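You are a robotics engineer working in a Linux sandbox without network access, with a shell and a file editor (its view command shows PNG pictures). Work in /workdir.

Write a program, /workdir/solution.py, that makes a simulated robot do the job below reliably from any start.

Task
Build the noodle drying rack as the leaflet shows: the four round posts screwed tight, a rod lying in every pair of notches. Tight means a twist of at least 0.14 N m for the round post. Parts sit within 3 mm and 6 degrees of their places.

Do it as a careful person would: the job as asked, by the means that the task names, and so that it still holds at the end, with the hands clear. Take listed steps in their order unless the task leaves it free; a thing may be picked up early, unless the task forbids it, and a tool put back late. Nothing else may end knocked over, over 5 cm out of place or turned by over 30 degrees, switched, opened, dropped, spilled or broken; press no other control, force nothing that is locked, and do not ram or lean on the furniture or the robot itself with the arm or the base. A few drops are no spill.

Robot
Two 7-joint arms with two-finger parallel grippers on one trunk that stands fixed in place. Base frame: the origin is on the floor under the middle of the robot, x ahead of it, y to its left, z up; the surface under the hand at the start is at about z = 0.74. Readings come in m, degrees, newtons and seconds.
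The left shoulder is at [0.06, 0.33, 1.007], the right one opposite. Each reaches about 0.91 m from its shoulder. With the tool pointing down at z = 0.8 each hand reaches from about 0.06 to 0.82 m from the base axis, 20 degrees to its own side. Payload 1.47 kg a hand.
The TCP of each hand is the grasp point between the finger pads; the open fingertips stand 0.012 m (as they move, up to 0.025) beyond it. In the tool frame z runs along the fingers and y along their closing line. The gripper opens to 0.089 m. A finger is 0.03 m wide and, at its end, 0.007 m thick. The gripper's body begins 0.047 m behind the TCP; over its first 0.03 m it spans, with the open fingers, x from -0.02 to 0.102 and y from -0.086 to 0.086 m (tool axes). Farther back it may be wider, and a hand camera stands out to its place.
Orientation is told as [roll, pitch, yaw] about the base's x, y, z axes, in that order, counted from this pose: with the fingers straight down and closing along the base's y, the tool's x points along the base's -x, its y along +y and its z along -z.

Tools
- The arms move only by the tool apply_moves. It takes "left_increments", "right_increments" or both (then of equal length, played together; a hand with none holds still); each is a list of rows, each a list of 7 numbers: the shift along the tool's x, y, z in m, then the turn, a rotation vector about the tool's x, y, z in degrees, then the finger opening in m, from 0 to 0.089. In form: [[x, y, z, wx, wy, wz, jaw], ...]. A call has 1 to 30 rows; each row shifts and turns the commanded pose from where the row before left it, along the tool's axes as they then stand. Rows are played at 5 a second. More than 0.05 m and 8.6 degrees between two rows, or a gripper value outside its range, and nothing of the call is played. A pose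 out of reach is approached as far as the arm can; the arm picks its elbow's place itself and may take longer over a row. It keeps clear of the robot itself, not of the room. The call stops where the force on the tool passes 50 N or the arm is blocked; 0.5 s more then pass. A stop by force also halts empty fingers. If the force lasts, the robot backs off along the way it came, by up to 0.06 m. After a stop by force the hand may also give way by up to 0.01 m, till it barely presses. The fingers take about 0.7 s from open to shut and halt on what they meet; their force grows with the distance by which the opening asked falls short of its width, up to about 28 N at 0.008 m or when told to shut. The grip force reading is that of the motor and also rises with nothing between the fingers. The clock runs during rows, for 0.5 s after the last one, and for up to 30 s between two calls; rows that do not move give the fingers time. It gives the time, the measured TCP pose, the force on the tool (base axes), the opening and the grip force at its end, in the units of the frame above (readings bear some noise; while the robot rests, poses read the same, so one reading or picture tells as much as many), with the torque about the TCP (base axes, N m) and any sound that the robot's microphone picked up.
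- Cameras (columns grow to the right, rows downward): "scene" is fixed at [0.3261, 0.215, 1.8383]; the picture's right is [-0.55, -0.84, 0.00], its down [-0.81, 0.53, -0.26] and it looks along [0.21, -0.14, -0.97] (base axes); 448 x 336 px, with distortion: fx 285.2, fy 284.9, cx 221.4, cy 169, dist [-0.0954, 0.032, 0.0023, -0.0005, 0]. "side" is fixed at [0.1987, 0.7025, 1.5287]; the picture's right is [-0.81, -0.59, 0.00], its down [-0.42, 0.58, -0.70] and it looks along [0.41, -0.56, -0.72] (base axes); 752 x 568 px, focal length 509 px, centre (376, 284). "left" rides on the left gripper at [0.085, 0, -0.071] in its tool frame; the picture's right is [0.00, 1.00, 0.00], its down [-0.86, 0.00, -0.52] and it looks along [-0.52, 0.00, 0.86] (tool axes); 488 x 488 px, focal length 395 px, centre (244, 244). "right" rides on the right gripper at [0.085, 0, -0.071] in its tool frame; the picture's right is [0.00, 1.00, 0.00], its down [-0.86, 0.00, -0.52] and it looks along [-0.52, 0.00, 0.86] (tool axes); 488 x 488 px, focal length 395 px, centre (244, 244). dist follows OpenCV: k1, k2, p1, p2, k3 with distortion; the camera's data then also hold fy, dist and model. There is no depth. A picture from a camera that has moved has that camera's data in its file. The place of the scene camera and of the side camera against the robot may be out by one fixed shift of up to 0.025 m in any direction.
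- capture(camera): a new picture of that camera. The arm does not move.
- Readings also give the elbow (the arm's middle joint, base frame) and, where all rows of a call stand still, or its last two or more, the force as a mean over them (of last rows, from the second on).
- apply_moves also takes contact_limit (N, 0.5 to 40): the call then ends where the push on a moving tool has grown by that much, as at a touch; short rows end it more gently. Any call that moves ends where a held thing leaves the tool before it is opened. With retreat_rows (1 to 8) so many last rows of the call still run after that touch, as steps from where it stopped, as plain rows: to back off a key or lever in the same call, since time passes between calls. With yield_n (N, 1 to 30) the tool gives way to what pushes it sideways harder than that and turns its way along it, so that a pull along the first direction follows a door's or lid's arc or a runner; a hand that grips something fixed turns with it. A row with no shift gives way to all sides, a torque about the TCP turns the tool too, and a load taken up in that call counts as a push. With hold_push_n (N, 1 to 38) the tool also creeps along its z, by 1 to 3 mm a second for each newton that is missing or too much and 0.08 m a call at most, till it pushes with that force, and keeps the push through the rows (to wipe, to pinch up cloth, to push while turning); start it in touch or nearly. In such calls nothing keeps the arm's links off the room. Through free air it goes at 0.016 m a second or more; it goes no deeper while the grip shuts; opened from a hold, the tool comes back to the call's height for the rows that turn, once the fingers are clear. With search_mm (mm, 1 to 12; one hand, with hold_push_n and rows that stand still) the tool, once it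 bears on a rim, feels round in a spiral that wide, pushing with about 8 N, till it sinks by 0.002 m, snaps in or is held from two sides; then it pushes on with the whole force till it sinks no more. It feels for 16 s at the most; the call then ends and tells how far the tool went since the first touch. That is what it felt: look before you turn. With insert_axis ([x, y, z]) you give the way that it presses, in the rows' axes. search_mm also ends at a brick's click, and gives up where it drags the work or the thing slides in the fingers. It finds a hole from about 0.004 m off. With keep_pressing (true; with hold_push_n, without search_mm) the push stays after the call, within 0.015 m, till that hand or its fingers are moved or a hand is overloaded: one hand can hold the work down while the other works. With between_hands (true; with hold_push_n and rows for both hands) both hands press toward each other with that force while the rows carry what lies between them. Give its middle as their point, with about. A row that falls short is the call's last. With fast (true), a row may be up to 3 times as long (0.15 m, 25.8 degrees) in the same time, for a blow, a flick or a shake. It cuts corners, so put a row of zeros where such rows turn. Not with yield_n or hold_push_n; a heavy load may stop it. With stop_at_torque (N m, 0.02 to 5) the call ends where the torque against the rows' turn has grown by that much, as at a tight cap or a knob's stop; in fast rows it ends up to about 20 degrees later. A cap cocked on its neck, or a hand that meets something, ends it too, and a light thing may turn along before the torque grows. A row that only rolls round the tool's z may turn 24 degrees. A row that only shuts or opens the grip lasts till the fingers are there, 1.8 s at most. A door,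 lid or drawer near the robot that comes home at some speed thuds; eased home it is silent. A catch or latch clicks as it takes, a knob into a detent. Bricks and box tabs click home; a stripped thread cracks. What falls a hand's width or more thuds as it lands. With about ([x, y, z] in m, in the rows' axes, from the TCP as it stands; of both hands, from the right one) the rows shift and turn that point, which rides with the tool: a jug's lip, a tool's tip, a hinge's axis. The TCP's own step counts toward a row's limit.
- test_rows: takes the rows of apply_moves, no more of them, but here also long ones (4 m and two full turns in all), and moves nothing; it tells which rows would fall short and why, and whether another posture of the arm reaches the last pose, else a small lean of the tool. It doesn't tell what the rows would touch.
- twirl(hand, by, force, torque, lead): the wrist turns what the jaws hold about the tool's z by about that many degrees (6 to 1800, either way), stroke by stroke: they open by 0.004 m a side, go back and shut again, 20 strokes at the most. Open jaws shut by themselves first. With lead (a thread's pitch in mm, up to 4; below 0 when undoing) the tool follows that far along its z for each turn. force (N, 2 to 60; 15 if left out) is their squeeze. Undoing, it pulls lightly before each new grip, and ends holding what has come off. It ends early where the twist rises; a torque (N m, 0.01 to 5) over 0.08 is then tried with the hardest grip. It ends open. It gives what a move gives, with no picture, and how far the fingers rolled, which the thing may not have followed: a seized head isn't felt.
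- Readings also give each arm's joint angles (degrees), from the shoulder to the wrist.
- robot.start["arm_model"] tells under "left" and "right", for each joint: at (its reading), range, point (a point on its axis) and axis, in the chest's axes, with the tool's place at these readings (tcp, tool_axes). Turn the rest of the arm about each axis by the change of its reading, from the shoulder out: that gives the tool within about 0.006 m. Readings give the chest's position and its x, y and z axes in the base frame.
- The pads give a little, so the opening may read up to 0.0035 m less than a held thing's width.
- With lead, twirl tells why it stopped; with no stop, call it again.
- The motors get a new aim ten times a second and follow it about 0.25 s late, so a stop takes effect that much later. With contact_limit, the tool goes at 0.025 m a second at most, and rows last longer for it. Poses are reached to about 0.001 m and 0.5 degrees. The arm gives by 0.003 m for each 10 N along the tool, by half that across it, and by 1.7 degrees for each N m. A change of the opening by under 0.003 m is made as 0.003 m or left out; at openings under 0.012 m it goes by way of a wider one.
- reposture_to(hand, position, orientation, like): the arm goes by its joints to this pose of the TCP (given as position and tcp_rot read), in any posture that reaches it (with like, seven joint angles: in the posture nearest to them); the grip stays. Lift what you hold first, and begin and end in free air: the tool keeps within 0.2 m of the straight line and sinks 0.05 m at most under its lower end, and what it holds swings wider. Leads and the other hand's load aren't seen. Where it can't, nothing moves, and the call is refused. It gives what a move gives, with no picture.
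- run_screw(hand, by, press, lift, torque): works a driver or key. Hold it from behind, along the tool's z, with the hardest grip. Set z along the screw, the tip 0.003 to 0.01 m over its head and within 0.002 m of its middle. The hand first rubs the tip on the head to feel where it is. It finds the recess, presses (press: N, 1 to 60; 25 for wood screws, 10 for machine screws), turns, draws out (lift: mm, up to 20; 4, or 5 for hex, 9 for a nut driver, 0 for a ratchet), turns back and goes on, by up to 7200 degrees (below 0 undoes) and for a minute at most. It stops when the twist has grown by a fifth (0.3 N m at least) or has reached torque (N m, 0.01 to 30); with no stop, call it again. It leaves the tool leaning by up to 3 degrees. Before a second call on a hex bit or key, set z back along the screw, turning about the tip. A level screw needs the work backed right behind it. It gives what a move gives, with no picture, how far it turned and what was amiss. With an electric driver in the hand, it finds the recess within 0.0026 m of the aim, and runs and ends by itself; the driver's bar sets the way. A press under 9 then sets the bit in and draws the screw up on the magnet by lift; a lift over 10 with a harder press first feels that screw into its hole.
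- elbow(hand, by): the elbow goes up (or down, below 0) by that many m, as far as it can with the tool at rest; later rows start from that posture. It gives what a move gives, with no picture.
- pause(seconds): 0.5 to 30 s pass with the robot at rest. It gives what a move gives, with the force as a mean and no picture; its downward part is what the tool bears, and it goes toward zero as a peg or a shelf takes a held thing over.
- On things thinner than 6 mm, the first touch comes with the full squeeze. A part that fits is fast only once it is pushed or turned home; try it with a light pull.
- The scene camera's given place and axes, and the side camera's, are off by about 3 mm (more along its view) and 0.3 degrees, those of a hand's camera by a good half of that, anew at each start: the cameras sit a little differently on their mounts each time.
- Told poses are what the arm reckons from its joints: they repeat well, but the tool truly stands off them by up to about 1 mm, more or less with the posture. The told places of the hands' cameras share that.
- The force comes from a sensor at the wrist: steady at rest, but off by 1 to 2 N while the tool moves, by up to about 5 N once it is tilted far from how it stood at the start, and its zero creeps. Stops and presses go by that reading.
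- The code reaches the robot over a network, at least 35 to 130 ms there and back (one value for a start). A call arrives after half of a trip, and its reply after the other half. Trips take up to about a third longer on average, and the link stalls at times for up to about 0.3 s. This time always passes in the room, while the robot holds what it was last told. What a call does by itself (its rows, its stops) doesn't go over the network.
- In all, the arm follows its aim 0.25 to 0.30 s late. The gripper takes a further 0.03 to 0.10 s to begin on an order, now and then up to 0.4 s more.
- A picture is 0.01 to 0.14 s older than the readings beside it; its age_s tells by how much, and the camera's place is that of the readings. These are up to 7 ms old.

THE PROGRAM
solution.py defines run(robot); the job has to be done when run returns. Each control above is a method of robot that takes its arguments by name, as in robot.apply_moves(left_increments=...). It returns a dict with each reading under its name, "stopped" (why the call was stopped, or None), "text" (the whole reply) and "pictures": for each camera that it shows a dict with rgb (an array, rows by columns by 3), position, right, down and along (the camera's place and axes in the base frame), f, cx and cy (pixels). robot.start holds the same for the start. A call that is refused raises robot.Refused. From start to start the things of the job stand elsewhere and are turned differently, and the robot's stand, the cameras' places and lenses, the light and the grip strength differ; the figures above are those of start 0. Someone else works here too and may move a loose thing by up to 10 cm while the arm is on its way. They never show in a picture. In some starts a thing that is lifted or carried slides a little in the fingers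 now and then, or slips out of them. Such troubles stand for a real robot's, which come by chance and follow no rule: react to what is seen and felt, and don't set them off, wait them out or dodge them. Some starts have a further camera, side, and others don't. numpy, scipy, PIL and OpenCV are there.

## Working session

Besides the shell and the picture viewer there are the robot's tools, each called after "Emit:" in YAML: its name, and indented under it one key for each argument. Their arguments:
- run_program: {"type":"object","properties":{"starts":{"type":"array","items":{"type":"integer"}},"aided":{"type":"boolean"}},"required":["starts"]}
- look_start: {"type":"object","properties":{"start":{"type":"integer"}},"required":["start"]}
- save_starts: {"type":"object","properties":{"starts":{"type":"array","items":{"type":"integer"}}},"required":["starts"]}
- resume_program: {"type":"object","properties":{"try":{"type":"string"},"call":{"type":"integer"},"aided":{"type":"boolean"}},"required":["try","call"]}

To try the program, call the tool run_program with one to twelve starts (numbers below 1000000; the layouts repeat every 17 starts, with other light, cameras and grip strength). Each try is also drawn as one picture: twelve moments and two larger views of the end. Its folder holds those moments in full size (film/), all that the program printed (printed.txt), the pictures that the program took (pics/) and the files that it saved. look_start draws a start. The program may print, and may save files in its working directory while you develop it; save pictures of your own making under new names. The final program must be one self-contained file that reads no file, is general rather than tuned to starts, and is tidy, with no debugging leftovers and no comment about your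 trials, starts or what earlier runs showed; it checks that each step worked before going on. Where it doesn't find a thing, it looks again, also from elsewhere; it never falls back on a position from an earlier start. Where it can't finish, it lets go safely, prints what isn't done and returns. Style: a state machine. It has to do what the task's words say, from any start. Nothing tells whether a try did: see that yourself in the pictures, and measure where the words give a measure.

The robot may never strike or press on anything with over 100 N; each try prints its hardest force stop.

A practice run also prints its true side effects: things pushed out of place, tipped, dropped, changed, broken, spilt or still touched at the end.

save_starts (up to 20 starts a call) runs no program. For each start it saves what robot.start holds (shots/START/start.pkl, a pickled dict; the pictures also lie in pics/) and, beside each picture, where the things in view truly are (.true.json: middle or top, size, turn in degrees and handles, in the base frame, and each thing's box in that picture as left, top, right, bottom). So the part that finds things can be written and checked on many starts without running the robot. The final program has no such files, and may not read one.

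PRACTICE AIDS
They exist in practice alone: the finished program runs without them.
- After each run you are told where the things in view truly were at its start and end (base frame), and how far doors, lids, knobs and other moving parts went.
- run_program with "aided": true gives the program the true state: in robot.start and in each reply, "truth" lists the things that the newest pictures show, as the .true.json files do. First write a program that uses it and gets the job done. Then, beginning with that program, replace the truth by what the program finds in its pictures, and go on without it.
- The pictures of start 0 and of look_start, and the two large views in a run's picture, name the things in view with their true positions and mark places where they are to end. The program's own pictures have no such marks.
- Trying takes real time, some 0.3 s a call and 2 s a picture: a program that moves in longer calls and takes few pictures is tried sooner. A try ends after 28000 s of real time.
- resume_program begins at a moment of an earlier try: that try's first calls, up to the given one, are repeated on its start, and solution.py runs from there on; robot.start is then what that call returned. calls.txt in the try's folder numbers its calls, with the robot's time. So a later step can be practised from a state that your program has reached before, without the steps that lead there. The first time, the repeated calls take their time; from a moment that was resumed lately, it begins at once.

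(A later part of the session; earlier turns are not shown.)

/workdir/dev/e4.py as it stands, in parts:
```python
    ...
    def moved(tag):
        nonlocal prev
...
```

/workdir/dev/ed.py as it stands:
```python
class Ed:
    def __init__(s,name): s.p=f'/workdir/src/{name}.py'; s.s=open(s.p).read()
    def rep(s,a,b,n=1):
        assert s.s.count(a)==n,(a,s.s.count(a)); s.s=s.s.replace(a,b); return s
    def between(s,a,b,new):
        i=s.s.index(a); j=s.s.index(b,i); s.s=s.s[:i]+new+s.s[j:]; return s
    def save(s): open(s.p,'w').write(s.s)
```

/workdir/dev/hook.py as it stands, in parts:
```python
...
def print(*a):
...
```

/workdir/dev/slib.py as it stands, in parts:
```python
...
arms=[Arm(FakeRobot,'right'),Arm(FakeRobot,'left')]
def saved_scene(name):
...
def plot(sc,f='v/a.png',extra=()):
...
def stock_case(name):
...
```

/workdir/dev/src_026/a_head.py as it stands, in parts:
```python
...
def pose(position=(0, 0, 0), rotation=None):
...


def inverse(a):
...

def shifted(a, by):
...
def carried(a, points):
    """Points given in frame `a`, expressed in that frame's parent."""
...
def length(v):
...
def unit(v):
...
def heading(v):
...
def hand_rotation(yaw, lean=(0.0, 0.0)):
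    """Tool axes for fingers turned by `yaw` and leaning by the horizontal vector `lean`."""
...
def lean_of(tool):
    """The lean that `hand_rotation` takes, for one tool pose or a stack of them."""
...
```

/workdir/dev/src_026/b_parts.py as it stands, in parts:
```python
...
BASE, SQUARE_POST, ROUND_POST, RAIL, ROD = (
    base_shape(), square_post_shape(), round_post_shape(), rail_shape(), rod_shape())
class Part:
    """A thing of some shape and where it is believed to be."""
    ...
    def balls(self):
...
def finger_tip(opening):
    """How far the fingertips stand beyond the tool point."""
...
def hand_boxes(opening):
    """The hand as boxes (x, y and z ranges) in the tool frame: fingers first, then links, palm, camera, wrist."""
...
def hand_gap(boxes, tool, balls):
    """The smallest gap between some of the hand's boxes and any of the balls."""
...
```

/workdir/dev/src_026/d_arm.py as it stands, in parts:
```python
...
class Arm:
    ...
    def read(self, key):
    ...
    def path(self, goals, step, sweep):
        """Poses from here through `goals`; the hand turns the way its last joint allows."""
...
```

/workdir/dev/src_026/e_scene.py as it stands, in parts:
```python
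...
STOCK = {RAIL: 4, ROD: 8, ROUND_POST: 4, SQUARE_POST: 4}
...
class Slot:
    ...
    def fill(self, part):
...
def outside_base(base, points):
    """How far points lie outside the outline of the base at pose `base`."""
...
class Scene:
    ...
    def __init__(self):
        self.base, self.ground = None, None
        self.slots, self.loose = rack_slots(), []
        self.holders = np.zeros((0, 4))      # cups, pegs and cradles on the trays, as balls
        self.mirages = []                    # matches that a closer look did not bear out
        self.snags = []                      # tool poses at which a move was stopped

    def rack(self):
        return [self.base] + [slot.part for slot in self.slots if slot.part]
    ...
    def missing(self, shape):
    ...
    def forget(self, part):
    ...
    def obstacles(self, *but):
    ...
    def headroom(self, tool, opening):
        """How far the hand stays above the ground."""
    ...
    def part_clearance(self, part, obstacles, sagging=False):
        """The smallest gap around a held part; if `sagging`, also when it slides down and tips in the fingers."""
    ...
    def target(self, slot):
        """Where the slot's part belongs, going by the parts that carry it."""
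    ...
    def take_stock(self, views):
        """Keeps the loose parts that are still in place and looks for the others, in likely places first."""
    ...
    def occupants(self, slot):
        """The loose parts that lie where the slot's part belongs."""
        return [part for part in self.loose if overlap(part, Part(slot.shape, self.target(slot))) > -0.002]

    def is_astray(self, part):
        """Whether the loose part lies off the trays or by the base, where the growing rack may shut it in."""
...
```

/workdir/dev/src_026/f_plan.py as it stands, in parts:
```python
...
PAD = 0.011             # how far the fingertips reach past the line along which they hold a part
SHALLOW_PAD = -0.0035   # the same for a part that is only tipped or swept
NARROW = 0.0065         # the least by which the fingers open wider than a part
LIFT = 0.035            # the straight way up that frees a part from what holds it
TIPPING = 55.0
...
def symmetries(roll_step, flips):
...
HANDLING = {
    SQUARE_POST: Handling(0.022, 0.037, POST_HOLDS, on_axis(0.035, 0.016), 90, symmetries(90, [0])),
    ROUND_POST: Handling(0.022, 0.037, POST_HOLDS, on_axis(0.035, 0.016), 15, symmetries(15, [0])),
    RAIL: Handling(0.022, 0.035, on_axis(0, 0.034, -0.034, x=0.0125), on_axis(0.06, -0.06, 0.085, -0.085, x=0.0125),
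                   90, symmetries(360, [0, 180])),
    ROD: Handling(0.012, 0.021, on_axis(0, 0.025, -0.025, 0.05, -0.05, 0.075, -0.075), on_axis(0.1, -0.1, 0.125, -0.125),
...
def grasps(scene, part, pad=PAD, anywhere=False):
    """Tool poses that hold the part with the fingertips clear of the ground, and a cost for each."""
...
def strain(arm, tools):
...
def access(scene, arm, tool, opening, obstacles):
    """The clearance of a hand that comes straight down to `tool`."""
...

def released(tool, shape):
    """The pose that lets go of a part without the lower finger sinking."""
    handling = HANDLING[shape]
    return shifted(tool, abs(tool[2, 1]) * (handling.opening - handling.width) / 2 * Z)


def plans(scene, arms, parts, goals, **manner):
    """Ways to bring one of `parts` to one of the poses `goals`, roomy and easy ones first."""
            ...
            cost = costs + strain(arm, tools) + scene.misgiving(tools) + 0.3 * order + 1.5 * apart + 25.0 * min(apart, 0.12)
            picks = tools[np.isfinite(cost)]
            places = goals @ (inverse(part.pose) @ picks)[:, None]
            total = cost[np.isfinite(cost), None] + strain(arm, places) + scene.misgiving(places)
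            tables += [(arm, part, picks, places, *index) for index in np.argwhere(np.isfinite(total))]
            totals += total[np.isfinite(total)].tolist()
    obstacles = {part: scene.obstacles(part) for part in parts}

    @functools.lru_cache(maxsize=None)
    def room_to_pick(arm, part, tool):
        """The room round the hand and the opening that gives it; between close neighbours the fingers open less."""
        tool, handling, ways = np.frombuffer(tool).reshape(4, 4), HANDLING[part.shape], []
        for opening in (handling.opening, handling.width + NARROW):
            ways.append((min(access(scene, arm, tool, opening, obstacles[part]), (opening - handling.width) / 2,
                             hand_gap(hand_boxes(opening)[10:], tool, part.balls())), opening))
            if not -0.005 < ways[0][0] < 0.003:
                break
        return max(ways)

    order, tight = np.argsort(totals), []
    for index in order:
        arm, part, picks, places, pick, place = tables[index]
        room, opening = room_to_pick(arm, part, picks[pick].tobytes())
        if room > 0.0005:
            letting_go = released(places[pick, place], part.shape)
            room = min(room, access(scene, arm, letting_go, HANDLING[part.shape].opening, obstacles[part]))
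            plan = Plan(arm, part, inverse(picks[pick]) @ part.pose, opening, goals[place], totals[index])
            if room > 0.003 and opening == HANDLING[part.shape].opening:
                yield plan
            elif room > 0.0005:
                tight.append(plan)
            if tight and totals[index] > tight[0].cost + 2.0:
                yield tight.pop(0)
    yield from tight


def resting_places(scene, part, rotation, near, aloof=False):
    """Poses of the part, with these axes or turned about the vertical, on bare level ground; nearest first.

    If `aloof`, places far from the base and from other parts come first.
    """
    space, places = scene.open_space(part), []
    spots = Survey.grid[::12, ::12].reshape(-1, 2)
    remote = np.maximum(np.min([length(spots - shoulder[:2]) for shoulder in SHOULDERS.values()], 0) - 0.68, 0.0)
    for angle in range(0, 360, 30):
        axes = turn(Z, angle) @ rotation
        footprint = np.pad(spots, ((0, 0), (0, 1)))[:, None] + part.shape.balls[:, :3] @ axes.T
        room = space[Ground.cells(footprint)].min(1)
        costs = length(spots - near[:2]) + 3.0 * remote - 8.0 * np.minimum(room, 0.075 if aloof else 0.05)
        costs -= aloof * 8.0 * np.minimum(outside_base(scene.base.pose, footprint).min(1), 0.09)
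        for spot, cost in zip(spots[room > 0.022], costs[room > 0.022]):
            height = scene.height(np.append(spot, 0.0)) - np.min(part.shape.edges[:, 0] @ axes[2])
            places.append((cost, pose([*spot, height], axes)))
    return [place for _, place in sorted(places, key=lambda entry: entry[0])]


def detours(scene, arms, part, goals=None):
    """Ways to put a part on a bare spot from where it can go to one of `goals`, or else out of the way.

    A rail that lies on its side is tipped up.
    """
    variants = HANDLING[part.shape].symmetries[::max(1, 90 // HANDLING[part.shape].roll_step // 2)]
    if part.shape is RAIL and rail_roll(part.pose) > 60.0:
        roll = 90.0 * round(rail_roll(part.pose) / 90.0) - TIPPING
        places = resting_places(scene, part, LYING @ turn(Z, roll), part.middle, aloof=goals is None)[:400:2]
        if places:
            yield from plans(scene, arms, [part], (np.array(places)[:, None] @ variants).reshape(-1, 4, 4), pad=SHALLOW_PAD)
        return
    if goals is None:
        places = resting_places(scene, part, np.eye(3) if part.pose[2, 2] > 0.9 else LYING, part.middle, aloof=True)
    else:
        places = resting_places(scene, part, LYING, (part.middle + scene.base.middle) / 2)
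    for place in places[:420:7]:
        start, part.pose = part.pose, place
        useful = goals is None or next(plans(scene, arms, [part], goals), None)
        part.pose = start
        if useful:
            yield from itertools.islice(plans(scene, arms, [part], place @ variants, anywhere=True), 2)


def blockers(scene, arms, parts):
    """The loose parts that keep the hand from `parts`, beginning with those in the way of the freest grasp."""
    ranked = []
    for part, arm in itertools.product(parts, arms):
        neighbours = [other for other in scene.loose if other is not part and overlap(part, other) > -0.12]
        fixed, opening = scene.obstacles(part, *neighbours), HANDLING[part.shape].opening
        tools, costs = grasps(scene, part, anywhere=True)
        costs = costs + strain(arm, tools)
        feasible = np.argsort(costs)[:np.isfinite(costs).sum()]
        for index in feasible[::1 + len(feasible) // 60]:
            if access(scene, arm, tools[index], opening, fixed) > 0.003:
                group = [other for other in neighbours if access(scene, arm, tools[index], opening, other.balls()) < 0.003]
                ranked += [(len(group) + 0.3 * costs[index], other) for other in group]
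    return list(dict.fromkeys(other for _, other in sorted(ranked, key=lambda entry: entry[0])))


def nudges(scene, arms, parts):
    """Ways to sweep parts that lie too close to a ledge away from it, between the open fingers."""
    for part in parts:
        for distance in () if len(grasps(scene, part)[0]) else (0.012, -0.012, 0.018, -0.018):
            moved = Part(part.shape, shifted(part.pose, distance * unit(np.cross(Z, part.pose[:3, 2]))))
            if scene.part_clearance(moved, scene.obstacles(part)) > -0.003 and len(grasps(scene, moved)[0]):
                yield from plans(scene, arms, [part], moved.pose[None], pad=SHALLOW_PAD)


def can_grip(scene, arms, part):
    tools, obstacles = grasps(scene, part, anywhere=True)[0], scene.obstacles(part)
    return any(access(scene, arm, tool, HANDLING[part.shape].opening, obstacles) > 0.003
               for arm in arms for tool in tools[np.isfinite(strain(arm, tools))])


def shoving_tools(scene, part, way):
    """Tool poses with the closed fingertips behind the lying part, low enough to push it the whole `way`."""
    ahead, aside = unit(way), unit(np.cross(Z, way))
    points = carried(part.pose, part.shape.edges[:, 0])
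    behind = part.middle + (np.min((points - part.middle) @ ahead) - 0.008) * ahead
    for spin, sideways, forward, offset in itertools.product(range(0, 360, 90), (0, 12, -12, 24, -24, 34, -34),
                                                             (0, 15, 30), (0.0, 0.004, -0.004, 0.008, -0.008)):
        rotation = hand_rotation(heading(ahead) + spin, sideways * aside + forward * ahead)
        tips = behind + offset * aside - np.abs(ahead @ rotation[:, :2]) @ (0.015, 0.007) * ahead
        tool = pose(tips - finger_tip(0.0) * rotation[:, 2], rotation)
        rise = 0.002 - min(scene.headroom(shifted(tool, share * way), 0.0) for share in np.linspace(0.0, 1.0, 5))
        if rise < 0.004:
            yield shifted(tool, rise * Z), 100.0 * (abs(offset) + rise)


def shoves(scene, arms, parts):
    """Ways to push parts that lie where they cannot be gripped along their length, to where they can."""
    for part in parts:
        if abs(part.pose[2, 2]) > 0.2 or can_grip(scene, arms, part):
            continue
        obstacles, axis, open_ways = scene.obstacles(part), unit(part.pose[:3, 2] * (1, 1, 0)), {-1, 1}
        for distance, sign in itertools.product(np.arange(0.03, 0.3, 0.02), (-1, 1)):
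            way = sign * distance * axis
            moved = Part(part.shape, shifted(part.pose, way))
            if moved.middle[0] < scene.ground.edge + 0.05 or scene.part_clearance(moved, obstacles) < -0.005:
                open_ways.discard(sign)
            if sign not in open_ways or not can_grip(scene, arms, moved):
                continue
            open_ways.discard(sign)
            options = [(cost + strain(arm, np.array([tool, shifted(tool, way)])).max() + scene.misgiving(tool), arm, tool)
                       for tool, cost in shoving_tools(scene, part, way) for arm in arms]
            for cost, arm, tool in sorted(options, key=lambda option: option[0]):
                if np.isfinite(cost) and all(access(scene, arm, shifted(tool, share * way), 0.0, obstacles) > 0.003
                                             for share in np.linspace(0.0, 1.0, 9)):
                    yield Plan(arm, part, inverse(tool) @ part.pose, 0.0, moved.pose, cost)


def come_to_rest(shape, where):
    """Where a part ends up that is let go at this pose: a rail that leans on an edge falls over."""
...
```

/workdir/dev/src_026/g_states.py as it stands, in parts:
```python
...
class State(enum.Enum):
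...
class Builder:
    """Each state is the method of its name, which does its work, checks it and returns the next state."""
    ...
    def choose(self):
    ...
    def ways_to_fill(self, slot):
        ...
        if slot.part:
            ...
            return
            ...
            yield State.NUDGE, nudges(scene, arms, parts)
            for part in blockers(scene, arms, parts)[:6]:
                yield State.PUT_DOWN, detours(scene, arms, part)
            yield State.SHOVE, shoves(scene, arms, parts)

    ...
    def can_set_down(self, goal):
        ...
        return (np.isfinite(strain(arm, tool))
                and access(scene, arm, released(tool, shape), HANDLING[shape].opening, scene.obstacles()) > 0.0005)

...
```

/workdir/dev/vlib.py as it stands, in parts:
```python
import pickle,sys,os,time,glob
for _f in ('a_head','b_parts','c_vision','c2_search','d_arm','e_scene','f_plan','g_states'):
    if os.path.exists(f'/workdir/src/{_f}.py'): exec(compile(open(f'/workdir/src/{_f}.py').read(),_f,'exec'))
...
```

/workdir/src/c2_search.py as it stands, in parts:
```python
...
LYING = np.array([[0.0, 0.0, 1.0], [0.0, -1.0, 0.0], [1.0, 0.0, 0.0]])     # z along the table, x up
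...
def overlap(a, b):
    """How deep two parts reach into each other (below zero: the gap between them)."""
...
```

View /workdir/v/a.png

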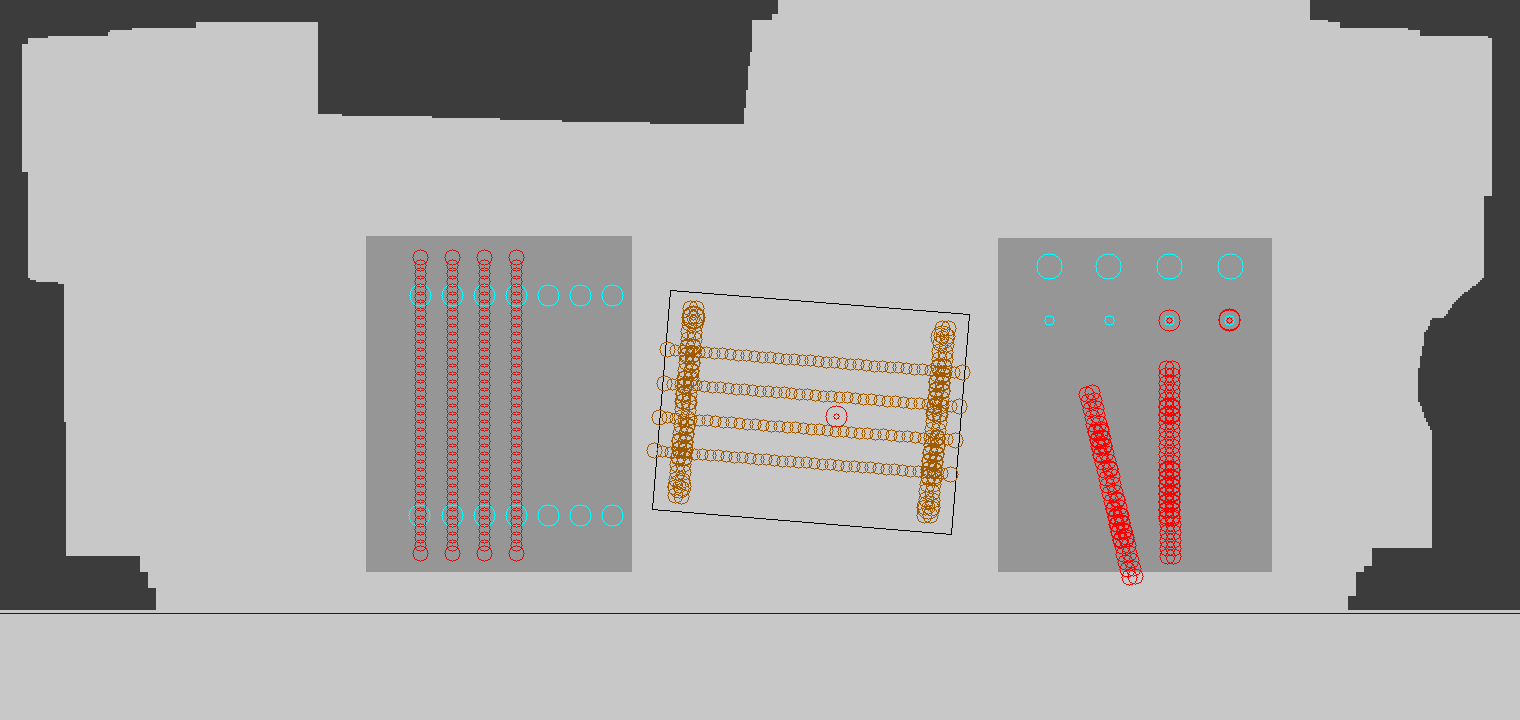

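```bash
cd /workdir; cat > /tmp/e.py <<'EOF'
exec(open('/workdir/dev/ed.py').read())
Ed('e_scene').rep('''        self.snags = []                      # tool poses at which a move was stopped
''','''        self.snags = []                      # tool poses at which a move was stopped
        self.shut_in = None                  # the loose part for whose sake rods are taken out of the rack
''').rep('''        """The loose parts that lie where the slot's part belongs."""
        return [part for part in self.loose if overlap(part, Part(slot.shape, self.target(slot))) > -0.002]
''','''        """The loose parts that lie where the slot's part belongs, or that it would shut in again."""
        return [part for part in self.loose if overlap(part, Part(slot.shape, self.target(slot))) > -0.002
                or slot.shape is ROD and part is self.shut_in]

    def free_rods(self):
        """The rods in the rack that can be lifted straight out of it."""
        top = max((slot.step for slot in self.slots if slot.part and slot.shape is RAIL), default=0)
        return [slot.part for slot in self.slots if slot.part and slot.shape is ROD and slot.step > top]
''').save()
Ed('f_plan').between("def blockers(","def nudges(",'''def blockers(scene, arms, parts):
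    """The movable parts that keep the hand from `parts`, each with the one it shuts in; those at the freest grasp first."""
    ranked = []
    for part, arm in itertools.product(parts, arms):
        neighbours = [other for other in scene.loose + scene.free_rods() if other is not part and overlap(part, other) > -0.16]
        fixed, opening = scene.obstacles(part, *neighbours), HANDLING[part.shape].opening
        tools, costs = grasps(scene, part, anywhere=True)
        costs = costs + strain(arm, tools)
        feasible = np.argsort(costs)[:np.isfinite(costs).sum()]
        for index in feasible[::1 + len(feasible) // 100]:
            if access(scene, arm, tools[index], opening, fixed) > 0.003:
                group = [other for other in neighbours if access(scene, arm, tools[index], opening, other.balls()) < 0.003]
                ranked += [(len(group) + 0.3 * costs[index], other, part) for other in group]
    return list(dict.fromkeys(entry[1:] for entry in sorted(ranked, key=lambda entry: entry[0])))


''').save()
Ed('g_states').rep('''            for part in blockers(scene, arms, parts)[:6]:
                yield State.PUT_DOWN, detours(scene, arms, part)
''','''            for blocker, part in blockers(scene, arms, parts)[:6]:
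                if blocker not in scene.loose:
                    scene.shut_in = part
                yield State.PUT_DOWN, detours(scene, arms, blocker)
''').save()
EOF
python3 /tmp/e.py; cat dev/p2.py; (python3 dev/r2.py 026_start11 720 >/dev/null 2>&1 &) ; (python3 dev/r2.py 026_start1 2000 > /dev/null 2>&1 &); grep PRINT runs/026_start1/log.txt | cut -c1-170 | tail -12;  grep PRINT runs/026_start4/log.txt | cut -c1-170 | tail -32; cat dev/replay.py
```

```text
exec(open('/workdir/dev/p1.py').read())
for s in [int(a) for a in sys.argv[1:]]:
    sc=scene_of(s); sc.ground.heights=cv2.dilate(sc.ground.heights,np.ones((3,3)))
    for k in range(3):
        pu=next(pushes(sc,arms),None)
        if not pu: break
        sc.base.pose=pu.base
    out=f'{s} '
    for sl in sc.slots:
        parts=[p for p in sc.loose if p.shape is sl.shape]
        goals=sc.target(sl)@HANDLING[sl.shape].symmetries
        t=time.time()
        nu=next(nudges(sc,arms,parts),None)
        if nu:
            print(' nudge',nu.arm.name,np.round(nu.part.middle,3),np.round((nu.goal-nu.part.pose)[:3,3],3),lean_of(nu.part.pose@inverse(nu.grip)),nu.grip[:3,3],time.time()-t); nu.part.pose=nu.goal
        pl=next(plans(sc,arms,parts,goals),None)
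        if pl is None:
            print(' NONE',sl,[np.round(p.middle,3) for p in parts])
            for p in parts:
                t=time.time(); d=next(detours(sc,arms,p,goals),None); print('  detour',d and (d.arm.name,np.round(d.goal[:3,3],3)),time.time()-t)
            sl.part=Part(sl.shape,sc.target(sl)); continue
        out+=' %d:%s%.0f/%.0f'%(sl.step,pl.arm.name[0],length(lean_of(pl.part.pose@inverse(pl.grip))),length(lean_of(pl.goal@inverse(pl.grip))))
        if sl.shape is ROD: out+='(%.2f)'%pl.part.middle[1]
        sc.loose.remove(pl.part); pl.part.pose=pl.goal; sl.part=pl.part
    print(out)
1300  2868.6 PRINT a rod slipped out of the fingers
1377  3015.8 PRINT DROP rod at [0.6605 0.2944 1.1115] edge 0.446
1378  3017.0 PRINT stopped while trying to bring it over its place and look at both: dropped on purpose
1379  3018.2 PRINT a rod slipped out of the fingers
1455  3162.9 PRINT DROP rod at [0.6228 0.0793 1.103 ] edge 0.446
1456  3164.1 PRINT stopped while trying to bring it over its place and look at both: dropped on purpose
1457  3165.3 PRINT a rod slipped out of the fingers
1519  3293.1 PRINT step 7, rod at [0.0, -0.051, 0.228] on the base: no way to get a part there
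1556  3358.2 PRINT step 7, rod at [0.0, -0.051, 0.228] on the base: no way to get a part there
1593  3431.9 PRINT step 7, rod at [0.0, -0.051, 0.228] on the base: no way to get a part there
1630  3508.9 PRINT step 7, rod at [0.0, -0.051, 0.228] on the base: no way to get a part there
1669  3599.2 PRINT not done: step 7, rod at [0.0, -0.051, 0.228] on the base is missing
 171   395.1 PRINT DROP rail at [ 0.4273 -0.1235  0.9808] edge 0.298
 172   396.1 PRINT stopped while trying to bring it over its place and look at both: dropped on purpose
 173   397.1 PRINT a rail slipped out of the fingers
 471   997.9 PRINT DROP round post at [ 0.5822 -0.242   1.0166] edge 0.298
 472   998.9 PRINT stopped while trying to bring it over its place and look at both: dropped on purpose
 473   999.9 PRINT a round post slipped out of the fingers
 585  1234.1 PRINT stopped while trying to bring it over its place and look at both: stopped in row 19 (right hand): the held thing left the tool; the commanded pose is n
 586  1235.1 PRINT a round post slipped out of the fingers
 786  1595.6 PRINT DROP rail at [0.5152 0.0224 1.0904] edge 0.298
 787  1596.6 PRINT stopped while trying to bring it over its place and look at both: dropped on purpose
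 788  1597.6 PRINT a rail slipped out of the fingers
 832  1692.4 PRINT stopped while trying to take the part: the fingers met something on the way down
 877  1762.7 PRINT stopped while trying to take the part: the fingers met something on the way down
 922  1835.2 PRINT stopped while trying to take the part: the fingers met something on the way down
 966  1908.3 PRINT stopped while trying to take the part: the fingers met something on the way down
1011  1982.0 PRINT stopped while trying to take the part: the fingers met something on the way down
1056  2051.0 PRINT stopped while trying to take the part: the fingers met something on the way down
1101  2122.2 PRINT stopped while trying to take the part: the fingers met something on the way down
1145  2189.1 PRINT stopped while trying to take the part: the fingers met something on the way down
1189  2260.6 PRINT stopped while trying to take the part: the fingers met something on the way down
1230  2324.8 PRINT not done: step 6, rail at [-0.125, 0.0, 0.206] on the base is missing
"""Replays a recorded try offline: replay.load(folder, code) -> module, robot"""
import pickle, cv2, numpy as np, types, sys, os
class Refused(Exception): pass
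def unpack(r):
    if isinstance(r, str): return r
    out = dict(r)
    out['pictures'] = {c: {**{k: v for k, v in p.items() if k != 'png'}, 'rgb': cv2.imdecode(p['png'], 1)} for c, p in r['pictures'].items()}
    return out
class Fake:
    Refused = Refused
    def __init__(s, folder, upto=None):
        first, s.calls = pickle.load(open(folder + '/calls.pkl', 'rb'))
        s.start = unpack(first); s.i = 0; s.upto = upto or len(s.calls)
    def __getattr__(s, name):
        def call(**kw):
            if s.i >= s.upto: raise KeyboardInterrupt
            n, k, r = s.calls[s.i]
            if n != name:
                print('DIVERGED at', s.i, n, name); raise KeyboardInterrupt
            s.i += 1
            if isinstance(r, str): raise Refused(r)
            return unpack(r)
        return call
def module(path):
    m = types.ModuleType('sol'); sys.modules['sol'] = m
    exec(compile(open(path).read(), path, 'exec'), m.__dict__)
    return m
def load(folder, code=None, upto=None):
    return module(code or folder + '/solution.py'), Fake(folder, upto)
```

```bash
cd /workdir; cat > dev/sim.py <<'EOF'
"""sim.py sc_name : plays the chooser offline from a saved scene, teleporting parts by the plans"""
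exec(open('/workdir/dev/slib.py').read())
def play(sc,steps=30,verbose=True):
    b=Builder.__new__(Builder); b.arms=list(arms); b.scene=sc; b.inspected=9; b.halts=0
    b.use=lambda arm:(b.arms.reverse() if arm is not b.arm else None)
    for a in arms: a.can_follow=lambda g:True
    for k in range(steps):
        b.inspected=9; t=time.time(); st=b.choose()
        if st is State.TIGHTEN: b.slot.tight=True; continue
        if st is not State.APPROACH: 
            if verbose: print(st,'%.0fs'%(time.time()-t))
            return st
        p=b.plan; pick=p.part.pose@inverse(p.grip)
        if verbose: print(b.slot.step,b.purpose.name,p.arm.name,p.part.shape.name,np.round(p.part.middle,3),'->',np.round(Part(p.part.shape,p.goal).middle,3),'lean %.0f'%length(lean_of(pick)),'%.0fs'%(time.time()-t),flush=True)
        sc.forget(p.part)
        if b.purpose in (State.CARRY,State.ADJUST): b.slot.fill(Part(p.part.shape,p.goal))
        else: sc.loose.append(Part(p.part.shape,come_to_rest(p.part.shape,p.goal) if b.purpose is State.PUT_DOWN else p.goal))
if __name__=='__main__':
    name=sys.argv[1]
    if os.path.exists(f'dev/sc_{name}.pkl'): sc=saved_scene(name)
    else:
        sc,views=stock_case(name); sc.take_stock(views)
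        pickle.dump(dict(base=sc.base.pose,loose=[(p.shape.name,p.pose) for p in sc.loose],slots=[(s.part and (s.part.shape.name,s.part.pose),s.tight) for s in sc.slots],holders=sc.holders,ground=sc.ground.__dict__),open(f"dev/sc_{name}.pkl","wb"))
    plot(sc)
    print([(p.shape.name,np.round(p.middle,3).tolist(),np.round(p.pose[:3,2],2).tolist()) for p in sc.loose if sc.is_astray(p)], [sc.missing(k) for k in STOCK])
    play(sc,int(sys.argv[2]) if len(sys.argv)>2 else 30)
EOF
python3 dev/sim.py 026_start5_498; ls dev/ts_026*
```

```text
[('round post', [0.544, -0.076, 0.829], [0.0, -0.0, 1.0])] [0, 0, 0, 0]
5 CARRY right round post [ 0.64  -0.409  0.812] -> [0.473 0.081 0.94 ] lean 0 373s
Still running in the background as job /tmp/bash_jobs.1000/3f2b407696ad (pid 24626).
```

```bash
cd /workdir; kill -- -$(cat /tmp/bash_jobs.1000/3f2b407696ad/pid); ls dev/ts_026*; ps aux | grep r2.py | head; python3 - <<'EOF'
exec(open('/workdir/dev/slib.py').read())
sc=saved_scene('026_start5_498')
part=sc.loose[-1]
slot=[s for s in sc.slots if not s.part][0]
goals=sc.target(slot)@HANDLING[slot.shape].symmetries
t=time.time(); print(len(list(itertools.islice(plans(sc,arms,[part],goals),25))),time.time()-t)
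t=time.time(); B=blockers(sc,arms,[part]); print([(b.shape.name,b.middle) for b,_ in B],time.time()-t)
t=time.time(); print(next(detours(sc,arms,B[0][0]),None),time.time()-t)
EOF
```

```text
dev/ts_026_start0_219.pkl
dev/ts_026_start0_323.pkl
dev/ts_026_start0_433.pkl
dev/ts_026_start0_470.pkl
dev/ts_026_start0_51.pkl
dev/ts_026_start11_166.pkl
dev/ts_026_start11_271.pkl
dev/ts_026_start11_390.pkl
dev/ts_026_start11_52.pkl
dev/ts_026_start11_579.pkl
dev/ts_026_start11_708.pkl
dev/ts_026_start1_1210.pkl
dev/ts_026_start1_1254.pkl
dev/ts_026_start1_1339.pkl
dev/ts_026_start1_134.pkl
dev/ts_026_start1_1417.pkl
dev/ts_026_start1_1494.pkl
dev/ts_026_start1_1556.pkl
dev/ts_026_start1_1593.pkl
dev/ts_026_start1_1630.pkl
dev/ts_026_start1_1667.pkl
dev/ts_026_start1_175.pkl
dev/ts_026_start1_212.pkl
dev/ts_026_start1_297.pkl
dev/ts_026_start1_405.pkl
dev/ts_026_start1_504.pkl
dev/ts_026_start1_51.pkl
dev/ts_026_start1_600.pkl
dev/ts_026_start1_972.pkl
dev/ts_026_start5_116.pkl
dev/ts_026_start5_49.pkl
dev/ts_026_start5_498.pkl
dev/ts_026_start5_665.pkl
agent    24775  0.0  0.0   4320  2644 ?        S    03:53   0:00 grep r2.py
0 0.9750041961669922
[('rod', array([ 0.5649, -0.0519,  0.883 ])), ('rod', array([ 0.5311, -0.0475,  0.883 ])), ('rod', array([ 0.4974, -0.0425,  0.883 ])), ('rod', array([ 0.5988, -0.0546,  0.883 ]))] 0.5527334213256836
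None 64.21485567092896
```

```bash
cd /workdir; python3 - <<'EOF'
exec(open('/workdir/dev/slib.py').read())
sc=saved_scene('026_start5_498')
part=sc.loose[-1]
B=blockers(sc,arms,[part]); rod=B[0][0]
t=time.time(); places=resting_places(sc,rod,LYING,rod.middle,aloof=True); print(len(places),time.time()-t)
for p in places[:420:28]: print(p[:3,3],round(heading(p[:3,2])))
tools,costs=grasps(sc,rod,anywhere=True); print(len(tools))
obs=sc.obstacles(rod)
for a in arms:
    st=strain(a,tools); ok=np.isfinite(st)
    acc=np.array([access(sc,a,t,0.021,obs) for t in tools[ok]]); print(a.name,ok.sum(),(acc>0.003).sum())
variants = HANDLING[ROD].symmetries[::3]
i=np.argmin(costs+strain(arms[0],tools)); tool=tools[i]; print(tool, access(sc,arms[0],tool,0.021,obs))
for g in places[0]@variants:
    pl=g@inverse(rod.pose)@tool
    print(strain(arms[0],pl),strain(arms[1],pl), sc.headroom(pl,0.021), access(sc,arms[0],pl,0.021,obs))
EOF
```

```text
1726 0.159559965133667
[ 0.792  -0.208   0.7485] 90
[0.624  0.512  0.7485] 0
[0.624  0.536  0.7485] 0
[0.648  0.56   0.7485] 0
[ 0.768  -0.136   0.7485] 90
[ 0.792  -0.4     0.7485] 90
[ 0.84   -0.28    0.7485] -90
[ 0.84   -0.304   0.7485] 90
[0.648  0.584  0.7485] 30
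[ 0.816  -0.112   0.7485] 120
[0.72   0.536  0.7485] 180
[0.576  0.44   0.7485] 0
[0.768  0.296  0.7485] 90
[0.624  0.56   0.7485] 150
[ 0.864  -0.208   0.7485] 90
858
right 605 247
left 520 181
[[ 0.0792  0.9969  0.      0.5649]
 [ 0.9969 -0.0792 -0.     -0.0519]
 [ 0.      0.     -1.      0.897 ]
 [ 0.      0.      0.      1.    ]] 0.005494586519541015
inf inf -0.0025000000000000577 0.0004999999999999423
inf inf -0.011652543263816706 -0.027019599912556
inf inf -0.056499999999999995 -0.05543066926552454
inf inf -0.2594934700697014 -0.2564934700697014
inf inf -0.30549999999999994 -0.30249999999999994
inf inf -0.28549346053295843 -0.28249346053295843
inf inf -0.08249999046325696 -0.07949999046325695
6.049186525283147 inf -0.011652543263816706 -0.034419272312652606
inf inf -0.0025000000000000577 0.0004999999999999423
6.607553824921335 inf -0.011652543263816706 -0.0344192723126525
inf inf -0.08249999046325684 -0.07949999046325684
inf inf -0.28549346053295827 -0.28249346053295826
inf inf -0.30549999999999994 -0.30249999999999994
inf inf -0.2594934700697016 -0.2564934700697016
inf inf -0.056500000000000106 -0.05543066926552462
inf inf -0.011652543263816706 -0.027019599912555994
```

```bash
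cd /workdir; cat > /tmp/e.py <<'EOF'
exec(open('/workdir/dev/ed.py').read())
Ed('f_plan').rep('''SHALLOW_PAD = -0.0035   # the same for a part that is only tipped or swept
''','''SHORT_PAD = 0.0065      # the same for a rod that is to be laid on the table
SHALLOW_PAD = -0.0035   # and for a part that is only tipped or swept
''').rep('''    for place in places[:420:7]:
''','''    pad = SHORT_PAD if part.shape is ROD else PAD
    for place in places[:420:7]:
''').rep("place @ variants, anywhere=True), 2)","place @ variants, pad=pad, anywhere=True), 2)").save()
EOF
python3 /tmp/e.py; (timeout 500 python3 dev/sim.py 026_start11_708 > /tmp/o2.txt 2>&1 &);  timeout 500 python3 dev/sim.py 026_start5_498; sleep 20; cat /tmp/o2.txt
```

```text
[('round post', [0.544, -0.076, 0.829], [0.0, -0.0, 1.0])] [0, 0, 0, 0]
5 PUT_DOWN right rod [ 0.565 -0.052  0.883] -> [ 0.792 -0.208  0.749] lean 15 11s
4 PUT_DOWN left rod [ 0.531 -0.048  0.883] -> [0.576 0.488 0.749] lean 0 82s
4 PUT_DOWN right round post [ 0.544 -0.076  0.829] -> [ 0.72  -0.16   0.802] lean 0 0s
4 CARRY left rod [0.576 0.488 0.749] -> [ 0.565 -0.052  0.883] lean 0 0s
4 CARRY left rod [0.555 0.244 0.763] -> [ 0.531 -0.05   0.883] lean 0 8s
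5 CARRY right round post [ 0.72  -0.16   0.802] -> [0.473 0.081 0.94 ] lean 8 0s
5 CARRY right round post [ 0.64  -0.409  0.812] -> [ 0.622 -0.183  0.94 ] lean 0 0s
5 CARRY right round post [ 0.64  -0.469  0.812] -> [ 0.453 -0.169  0.94 ] lean 0 0s
6 CARRY right rail [ 0.475 -0.351  0.76 ] -> [0.558 0.074 0.983] lean 8 0s
6 CARRY right rail [ 0.498 -0.41   0.759] -> [ 0.538 -0.176  0.983] lean 1 0s
7 CARRY left rod [0.555 0.276 0.762] -> [ 0.599 -0.055  0.994] lean 0 8s
7 CARRY left rod [0.555 0.308 0.763] -> [ 0.565 -0.052  0.994] lean 0 8s
7 CARRY left rod [0.555 0.34  0.762] -> [ 0.531 -0.05   0.994] lean 0 7s
step 7, rod at [0.0, 0.051, 0.228] on the base: no way to get a part there
State.SURVEY 7s
[('round post', [0.619, -0.067, 0.828], [-0.0, 0.01, 1.0])] [0, 0, 0, 0]
5 PUT_DOWN left rod [0.641 0.046 0.883] -> [0.672 0.584 0.749] lean 0 10s
4 PUT_DOWN right rod [0.608 0.039 0.883] -> [ 0.672 -0.472  0.749] lean 0 65s
4 PUT_DOWN left rod [0.575 0.031 0.883] -> [0.648 0.536 0.749] lean 0 64s
```

```bash
cd /workdir; pkill -f sim.py; cat > /tmp/e.py <<'EOF'
exec(open('/workdir/dev/ed.py').read())
e=Ed('f_plan')
e.between("    @functools.lru_cache(maxsize=None)\n    def room_to_pick","    order, tight = np.argsort(totals), []",'''    @functools.lru_cache(maxsize=None)
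    def room_at(arm, part, tool):
        return room_to_pick(scene, arm, part, np.frombuffer(tool).reshape(4, 4), obstacles[part])

''').rep("room, opening = room_to_pick(arm, part, picks[pick].tobytes())","room, opening = room_at(arm, part, picks[pick].tobytes())")
e.rep('''def released(tool, shape):''','''def room_to_pick(scene, arm, part, tool, obstacles):
    """The room round the hand and the opening that gives it; between close neighbours the fingers open less."""
    handling, ways = HANDLING[part.shape], []
    for opening in (handling.opening, handling.width + NARROW):
        ways.append((min(access(scene, arm, tool, opening, obstacles), (opening - handling.width) / 2,
                         hand_gap(hand_boxes(opening)[10:], tool, part.balls())), opening))
        if not -0.005 < ways[0][0] < ROOMY:
            break
    return max(ways)


def can_grip(scene, arms, part, room, pad=PAD):
    tools, obstacles = grasps(scene, part, pad, anywhere=True)[0], scene.obstacles(part)
    return any(room_to_pick(scene, arm, part, tool, obstacles)[0] > room
               for arm in arms for tool in tools[np.isfinite(strain(arm, tools))])


def released(tool, shape):''')
e.between("def can_grip(scene, arms, part):","def shoving_tools","")
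e.rep("LIFT = 0.035 ","ROOMY, TIGHT = 0.003, 0.0005        # the clearance that is wanted round the hand, and the least that will do\nLIFT = 0.035 ")
e.rep("        if room > 0.0005:\n","        if room > TIGHT:\n").rep("if room > 0.003 and opening","if room > ROOMY and opening").rep("elif room > 0.0005:","elif room > TIGHT:")
e.rep("or can_grip(scene, arms, part):","or can_grip(scene, arms, part, ROOMY):").rep("not can_grip(scene, arms, moved):","not can_grip(scene, arms, moved, ROOMY):")
e.rep("opening, fixed) > 0.003","opening, fixed) > ROOMY").rep("other.balls()) < 0.003]","other.balls()) < ROOMY]").rep("0.0, obstacles) > 0.003\n","0.0, obstacles) > ROOMY\n").rep("opening, obstacles) > 0.003\n\n        halves","opening, obstacles) > ROOMY\n\n        halves")
e.rep('''    if goals is None:
        places = resting_places(scene, part, np.eye(3)''','''    pad = SHORT_PAD if part.shape is ROD else PAD
    if not can_grip(scene, arms, part, TIGHT, pad):
        return
    if goals is None:
        places = resting_places(scene, part, np.eye(3)''').rep('''    pad = SHORT_PAD if part.shape is ROD else PAD
    for place in''','''    for place in''')
e.rep('''    If `aloof`, places far from the base and from other parts come first.''','''    If `aloof`, places that are far from other parts and neither near the base nor behind it come first.''')
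e.rep("3.0 * remote -","(3.0 + 9.0 * aloof) * remote -")
e.rep('''        costs -= aloof * 8.0 * np.minimum(outside_base(scene.base.pose, footprint).min(1), 0.09)
''','''        for reach in (0.0, 0.15) if aloof else ():
            costs -= 6.0 * np.minimum(outside_base(scene.base.pose, footprint - reach * X).min(1), 0.09)
''')
e.save()
Ed('g_states').rep("scene.obstacles()) > 0.0005)","scene.obstacles()) > TIGHT)").save()
EOF
python3 /tmp/e.py; (timeout 500 python3 dev/sim.py 026_start11_708 > /tmp/o2.txt 2>&1 &);  timeout 500 python3 dev/sim.py 026_start5_498; sleep 20; cat /tmp/o2.txt
```

```text
[('round post', [0.544, -0.076, 0.829], [0.0, -0.0, 1.0])] [0, 0, 0, 0]
5 PUT_DOWN left rod [ 0.565 -0.052  0.883] -> [0.576 0.488 0.749] lean 0 5s
4 PUT_DOWN left rod [ 0.531 -0.048  0.883] -> [0.624 0.584 0.749] lean 0 3s
4 PUT_DOWN right round post [ 0.544 -0.076  0.829] -> [ 0.456 -0.304  0.81 ] lean 0 1s
4 CARRY left rod [0.576 0.488 0.749] -> [ 0.565 -0.052  0.883] lean 0 0s
4 CARRY left rod [0.624 0.584 0.749] -> [ 0.531 -0.05   0.883] lean 0 0s
5 CARRY right round post [ 0.456 -0.304  0.81 ] -> [0.473 0.081 0.94 ] lean 0 0s
5 CARRY right round post [ 0.64  -0.409  0.812] -> [ 0.622 -0.183  0.94 ] lean 0 0s
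5 CARRY right round post [ 0.64  -0.469  0.812] -> [ 0.453 -0.169  0.94 ] lean 0 0s
6 CARRY right rail [ 0.475 -0.351  0.76 ] -> [0.558 0.074 0.983] lean 8 0s
6 CARRY right rail [ 0.498 -0.41   0.759] -> [ 0.538 -0.176  0.983] lean 1 0s
7 CARRY left rod [0.555 0.244 0.763] -> [ 0.599 -0.055  0.994] lean 0 0s
7 CARRY left rod [0.555 0.276 0.762] -> [ 0.565 -0.052  0.994] lean 0 0s
7 CARRY left rod [0.555 0.308 0.763] -> [ 0.531 -0.05   0.994] lean 0 0s
7 CARRY left rod [0.555 0.34  0.762] -> [ 0.497 -0.047  0.994] lean 0 0s
State.FINISH 0s
Traceback (most recent call last):
  File "/workdir/dev/sim.py", line 24, in <module>
    plot(sc)
    ~~~~^^^^
  File "<string>", line 23, in plot
FileNotFoundError: [Errno 2] No such file or directory: 'v/a.png'
```

```bash
cd /workdir; timeout 250 python3 dev/sim.py 026_start11_708 12;  timeout 300 python3 dev/sim.py 026_start1_1494
```

```text
[('round post', [0.619, -0.067, 0.828], [-0.0, 0.01, 1.0])] [0, 0, 0, 0]
5 PUT_DOWN left rod [0.641 0.046 0.883] -> [0.672 0.584 0.749] lean 0 4s
4 PUT_DOWN right rod [0.608 0.039 0.883] -> [ 0.672 -0.472  0.749] lean 0 3s
4 PUT_DOWN left rod [0.575 0.031 0.883] -> [0.648 0.536 0.749] lean 0 2s
4 PUT_DOWN left rod [0.542 0.023 0.883] -> [0.648 0.632 0.749] lean 0 2s
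4 PUT_DOWN left round post [ 0.619 -0.067  0.828] -> [ 0.6   -0.232  0.81 ] lean 38 2s
4 CARRY left rod [0.648 0.536 0.749] -> [0.64  0.048 0.883] lean 0 0s
4 CARRY left rod [0.672 0.584 0.749] -> [0.608 0.039 0.883] lean 0 0s
4 CARRY left rod [0.648 0.632 0.749] -> [0.575 0.029 0.883] lean 0 0s
4 CARRY right rod [ 0.672 -0.472  0.749] -> [0.542 0.02  0.883] lean 0 0s
5 CARRY right round post [ 0.6   -0.232  0.81 ] -> [0.475 0.13  0.94 ] lean 0 0s
5 CARRY right round post [ 0.74  -0.371  0.812] -> [ 0.544 -0.11   0.94 ] lean 8 0s
[('rod', [0.633, 0.091, 0.75], [-0.98, 0.18, -0.01])] [0, 0, 0, 0]
7 CARRY left rod [0.663 0.376 0.762] -> [ 0.624 -0.01   0.994] lean 8 2s
step 7, rod at [0.0, -0.051, 0.228] on the base: no way to get a part there
State.SURVEY 2s
```

View /workdir/v/a.png

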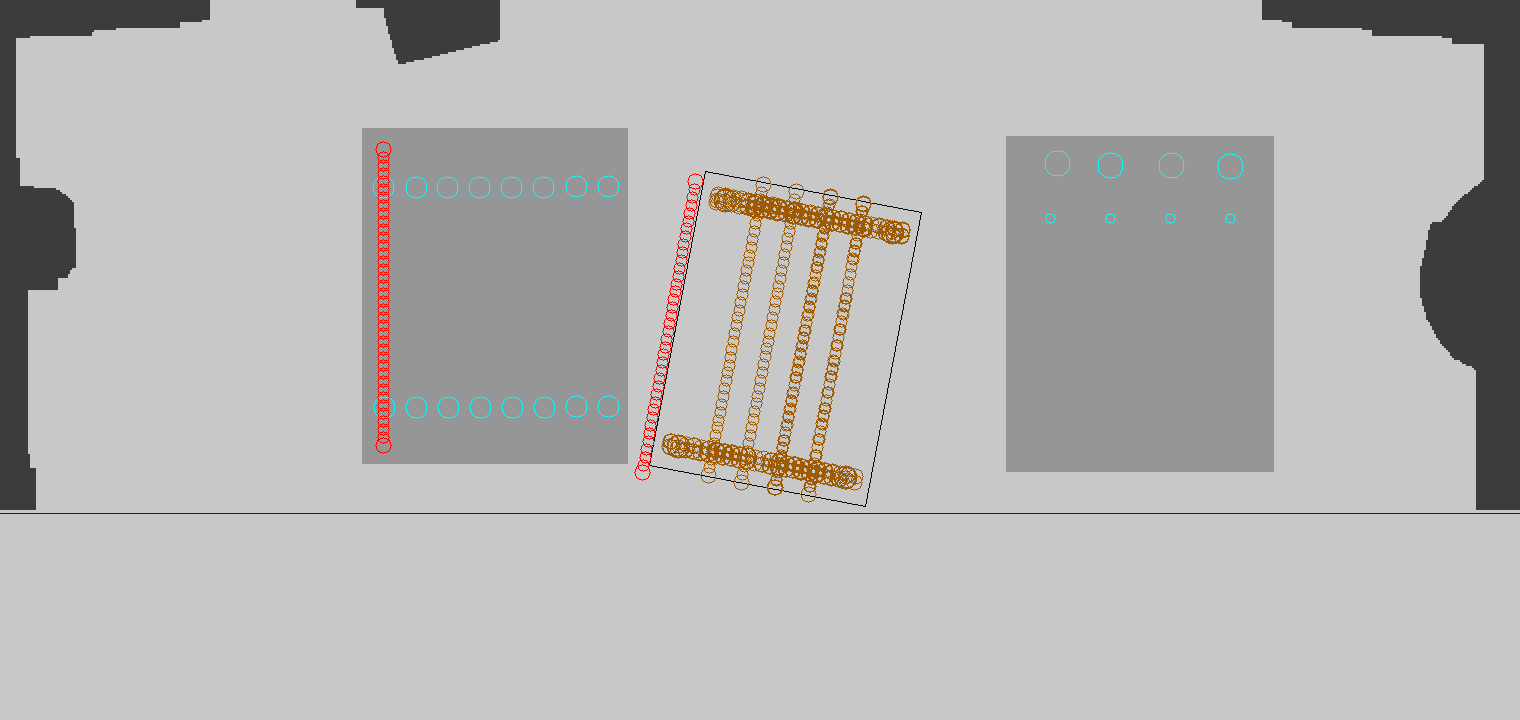

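```bash
cd /workdir; python3 - <<'EOF'
exec(open('/workdir/dev/slib.py').read())
sc=saved_scene('026_start1_1494')
part=[p for p in sc.loose if sc.is_astray(p)][0]
obstacles, axis = sc.obstacles(part), unit(part.pose[:3, 2] * (1, 1, 0))
for sign in (1,-1):
  for d in np.arange(0.03,0.2,0.02):
    way=sign*d*axis; moved=Part(ROD,shifted(part.pose,way))
    print(sign,round(d,2),moved.middle,'clear %.4f'%sc.part_clearance(moved,obstacles),can_grip(sc,arms,moved,ROOMY), end=' ')
    T=list(shoving_tools(sc,part,way)); n=0; best=-1
    for tool,cost in T:
        for arm in arms:
            if np.isfinite(strain(arm,np.array([tool,shifted(tool,way)])).max()):
                n+=1; best=max(best,min(access(sc,arm,shifted(tool,s*way),0.0,obstacles) for s in np.linspace(0,1,5)))
    print(len(T),n,'%.4f'%best)
EOF
```

```text
1 0.03 [0.6031 0.0965 0.7498] clear 0.0022 False 44 0 -1.0000
1 0.05 [0.5835 0.1001 0.7498] clear 0.0022 True 38 0 -1.0000
1 0.07 [0.5638 0.1037 0.7498] clear 0.0022 True 38 0 -1.0000
1 0.09 [0.5441 0.1073 0.7498] clear 0.0022 True 34 0 -1.0000
1 0.11 [0.5244 0.1108 0.7498] clear 0.0022 True 34 0 -1.0000
1 0.13 [0.5048 0.1144 0.7498] clear 0.0022 True 34 0 -1.0000
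1 0.15 [0.4851 0.118  0.7498] clear 0.0022 True 34 0 -1.0000
1 0.17 [0.4654 0.1216 0.7498] clear 0.0022 True 30 0 -1.0000
1 0.19 [0.4457 0.1252 0.7498] clear 0.0022 True 26 0 -1.0000
-1 0.03 [0.6622 0.0857 0.7498] clear 0.0022 False 38 45 0.0050
-1 0.05 [0.6818 0.0821 0.7498] clear 0.0022 False 24 24 0.0050
-1 0.07 [0.7015 0.0785 0.7498] clear 0.0022 False 20 18 0.0050
-1 0.09 [0.7212 0.0749 0.7498] clear 0.0022 False 20 16 0.0050
-1 0.11 [0.7409 0.0714 0.7498] clear 0.0022 False 20 14 0.0043
-1 0.13 [0.7605 0.0678 0.7498] clear 0.0022 False 20 14 0.0050
-1 0.15 [0.7802 0.0642 0.7498] clear 0.0022 False 20 14 0.0043
-1 0.17 [0.7999 0.0606 0.7498] clear 0.0022 False 20 13 0.0050
-1 0.19 [0.8196 0.057  0.7498] clear 0.0022 False 24 14 0.0043
```

```bash
cd /workdir; python3 - <<'EOF'
exec(open('/workdir/dev/slib.py').read())
sc=saved_scene('026_start1_1494')
part=[p for p in sc.loose if sc.is_astray(p)][0]
obstacles, axis = sc.obstacles(part), unit(part.pose[:3, 2] * (1, 1, 0))
way=0.05*axis
ahead, aside = unit(way), unit(np.cross(Z, way))
points = carried(part.pose, part.shape.edges[:, 0])
behind = part.middle + (np.min((points - part.middle) @ ahead) - 0.008) * ahead
for spin, sideways, forward, offset in itertools.product(range(0, 360, 90), (0, 12, -12, 24, -24, 34, -34),(0, -15, -25,-35), (0.0, 0.004, -0.004, 0.008, -0.008)):
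    rotation = hand_rotation(heading(ahead) + spin, sideways * aside + forward * ahead)
    tips = behind + offset * aside - np.abs(ahead @ rotation[:, :2]) @ (0.015, 0.007) * ahead
    tool = pose(tips - finger_tip(0.0) * rotation[:, 2], rotation)
    rise = 0.002 - min(sc.headroom(shifted(tool, share * way), 0.0) for share in np.linspace(0.0, 1.0, 5))
    tool=shifted(tool,rise*Z)
    for arm in arms:
        s=strain(arm,np.array([tool,shifted(tool,way)])).max()
        if np.isfinite(s) and rise<0.004: print(spin,sideways,forward,offset,arm.name,'%.4f %.1f %.4f'%(rise,s,min(access(sc,arm,shifted(tool,s*way),0.0,obstacles) for s in np.linspace(0,1,5))))
EOF
```

```text
0 0 -25 -0.008 left -0.0014 2.5 -0.0281
0 0 -35 -0.008 left 0.0008 3.4 -0.0405
0 12 -25 -0.008 left -0.0001 2.6 -0.0119
0 12 -35 -0.008 left 0.0021 3.8 -0.0120
0 24 -25 -0.004 left 0.0011 3.7 -0.0060
0 24 -25 -0.008 left 0.0011 3.6 -0.0021
0 24 -35 -0.008 left 0.0032 4.8 -0.0023
0 34 -25 -0.004 left 0.0020 5.2 -0.0007
0 34 -25 -0.008 left 0.0020 5.2 -0.0017
0 34 -35 -0.004 left 0.0040 6.1 -0.0051
0 34 -35 -0.008 left 0.0040 6.1 -0.0069
```

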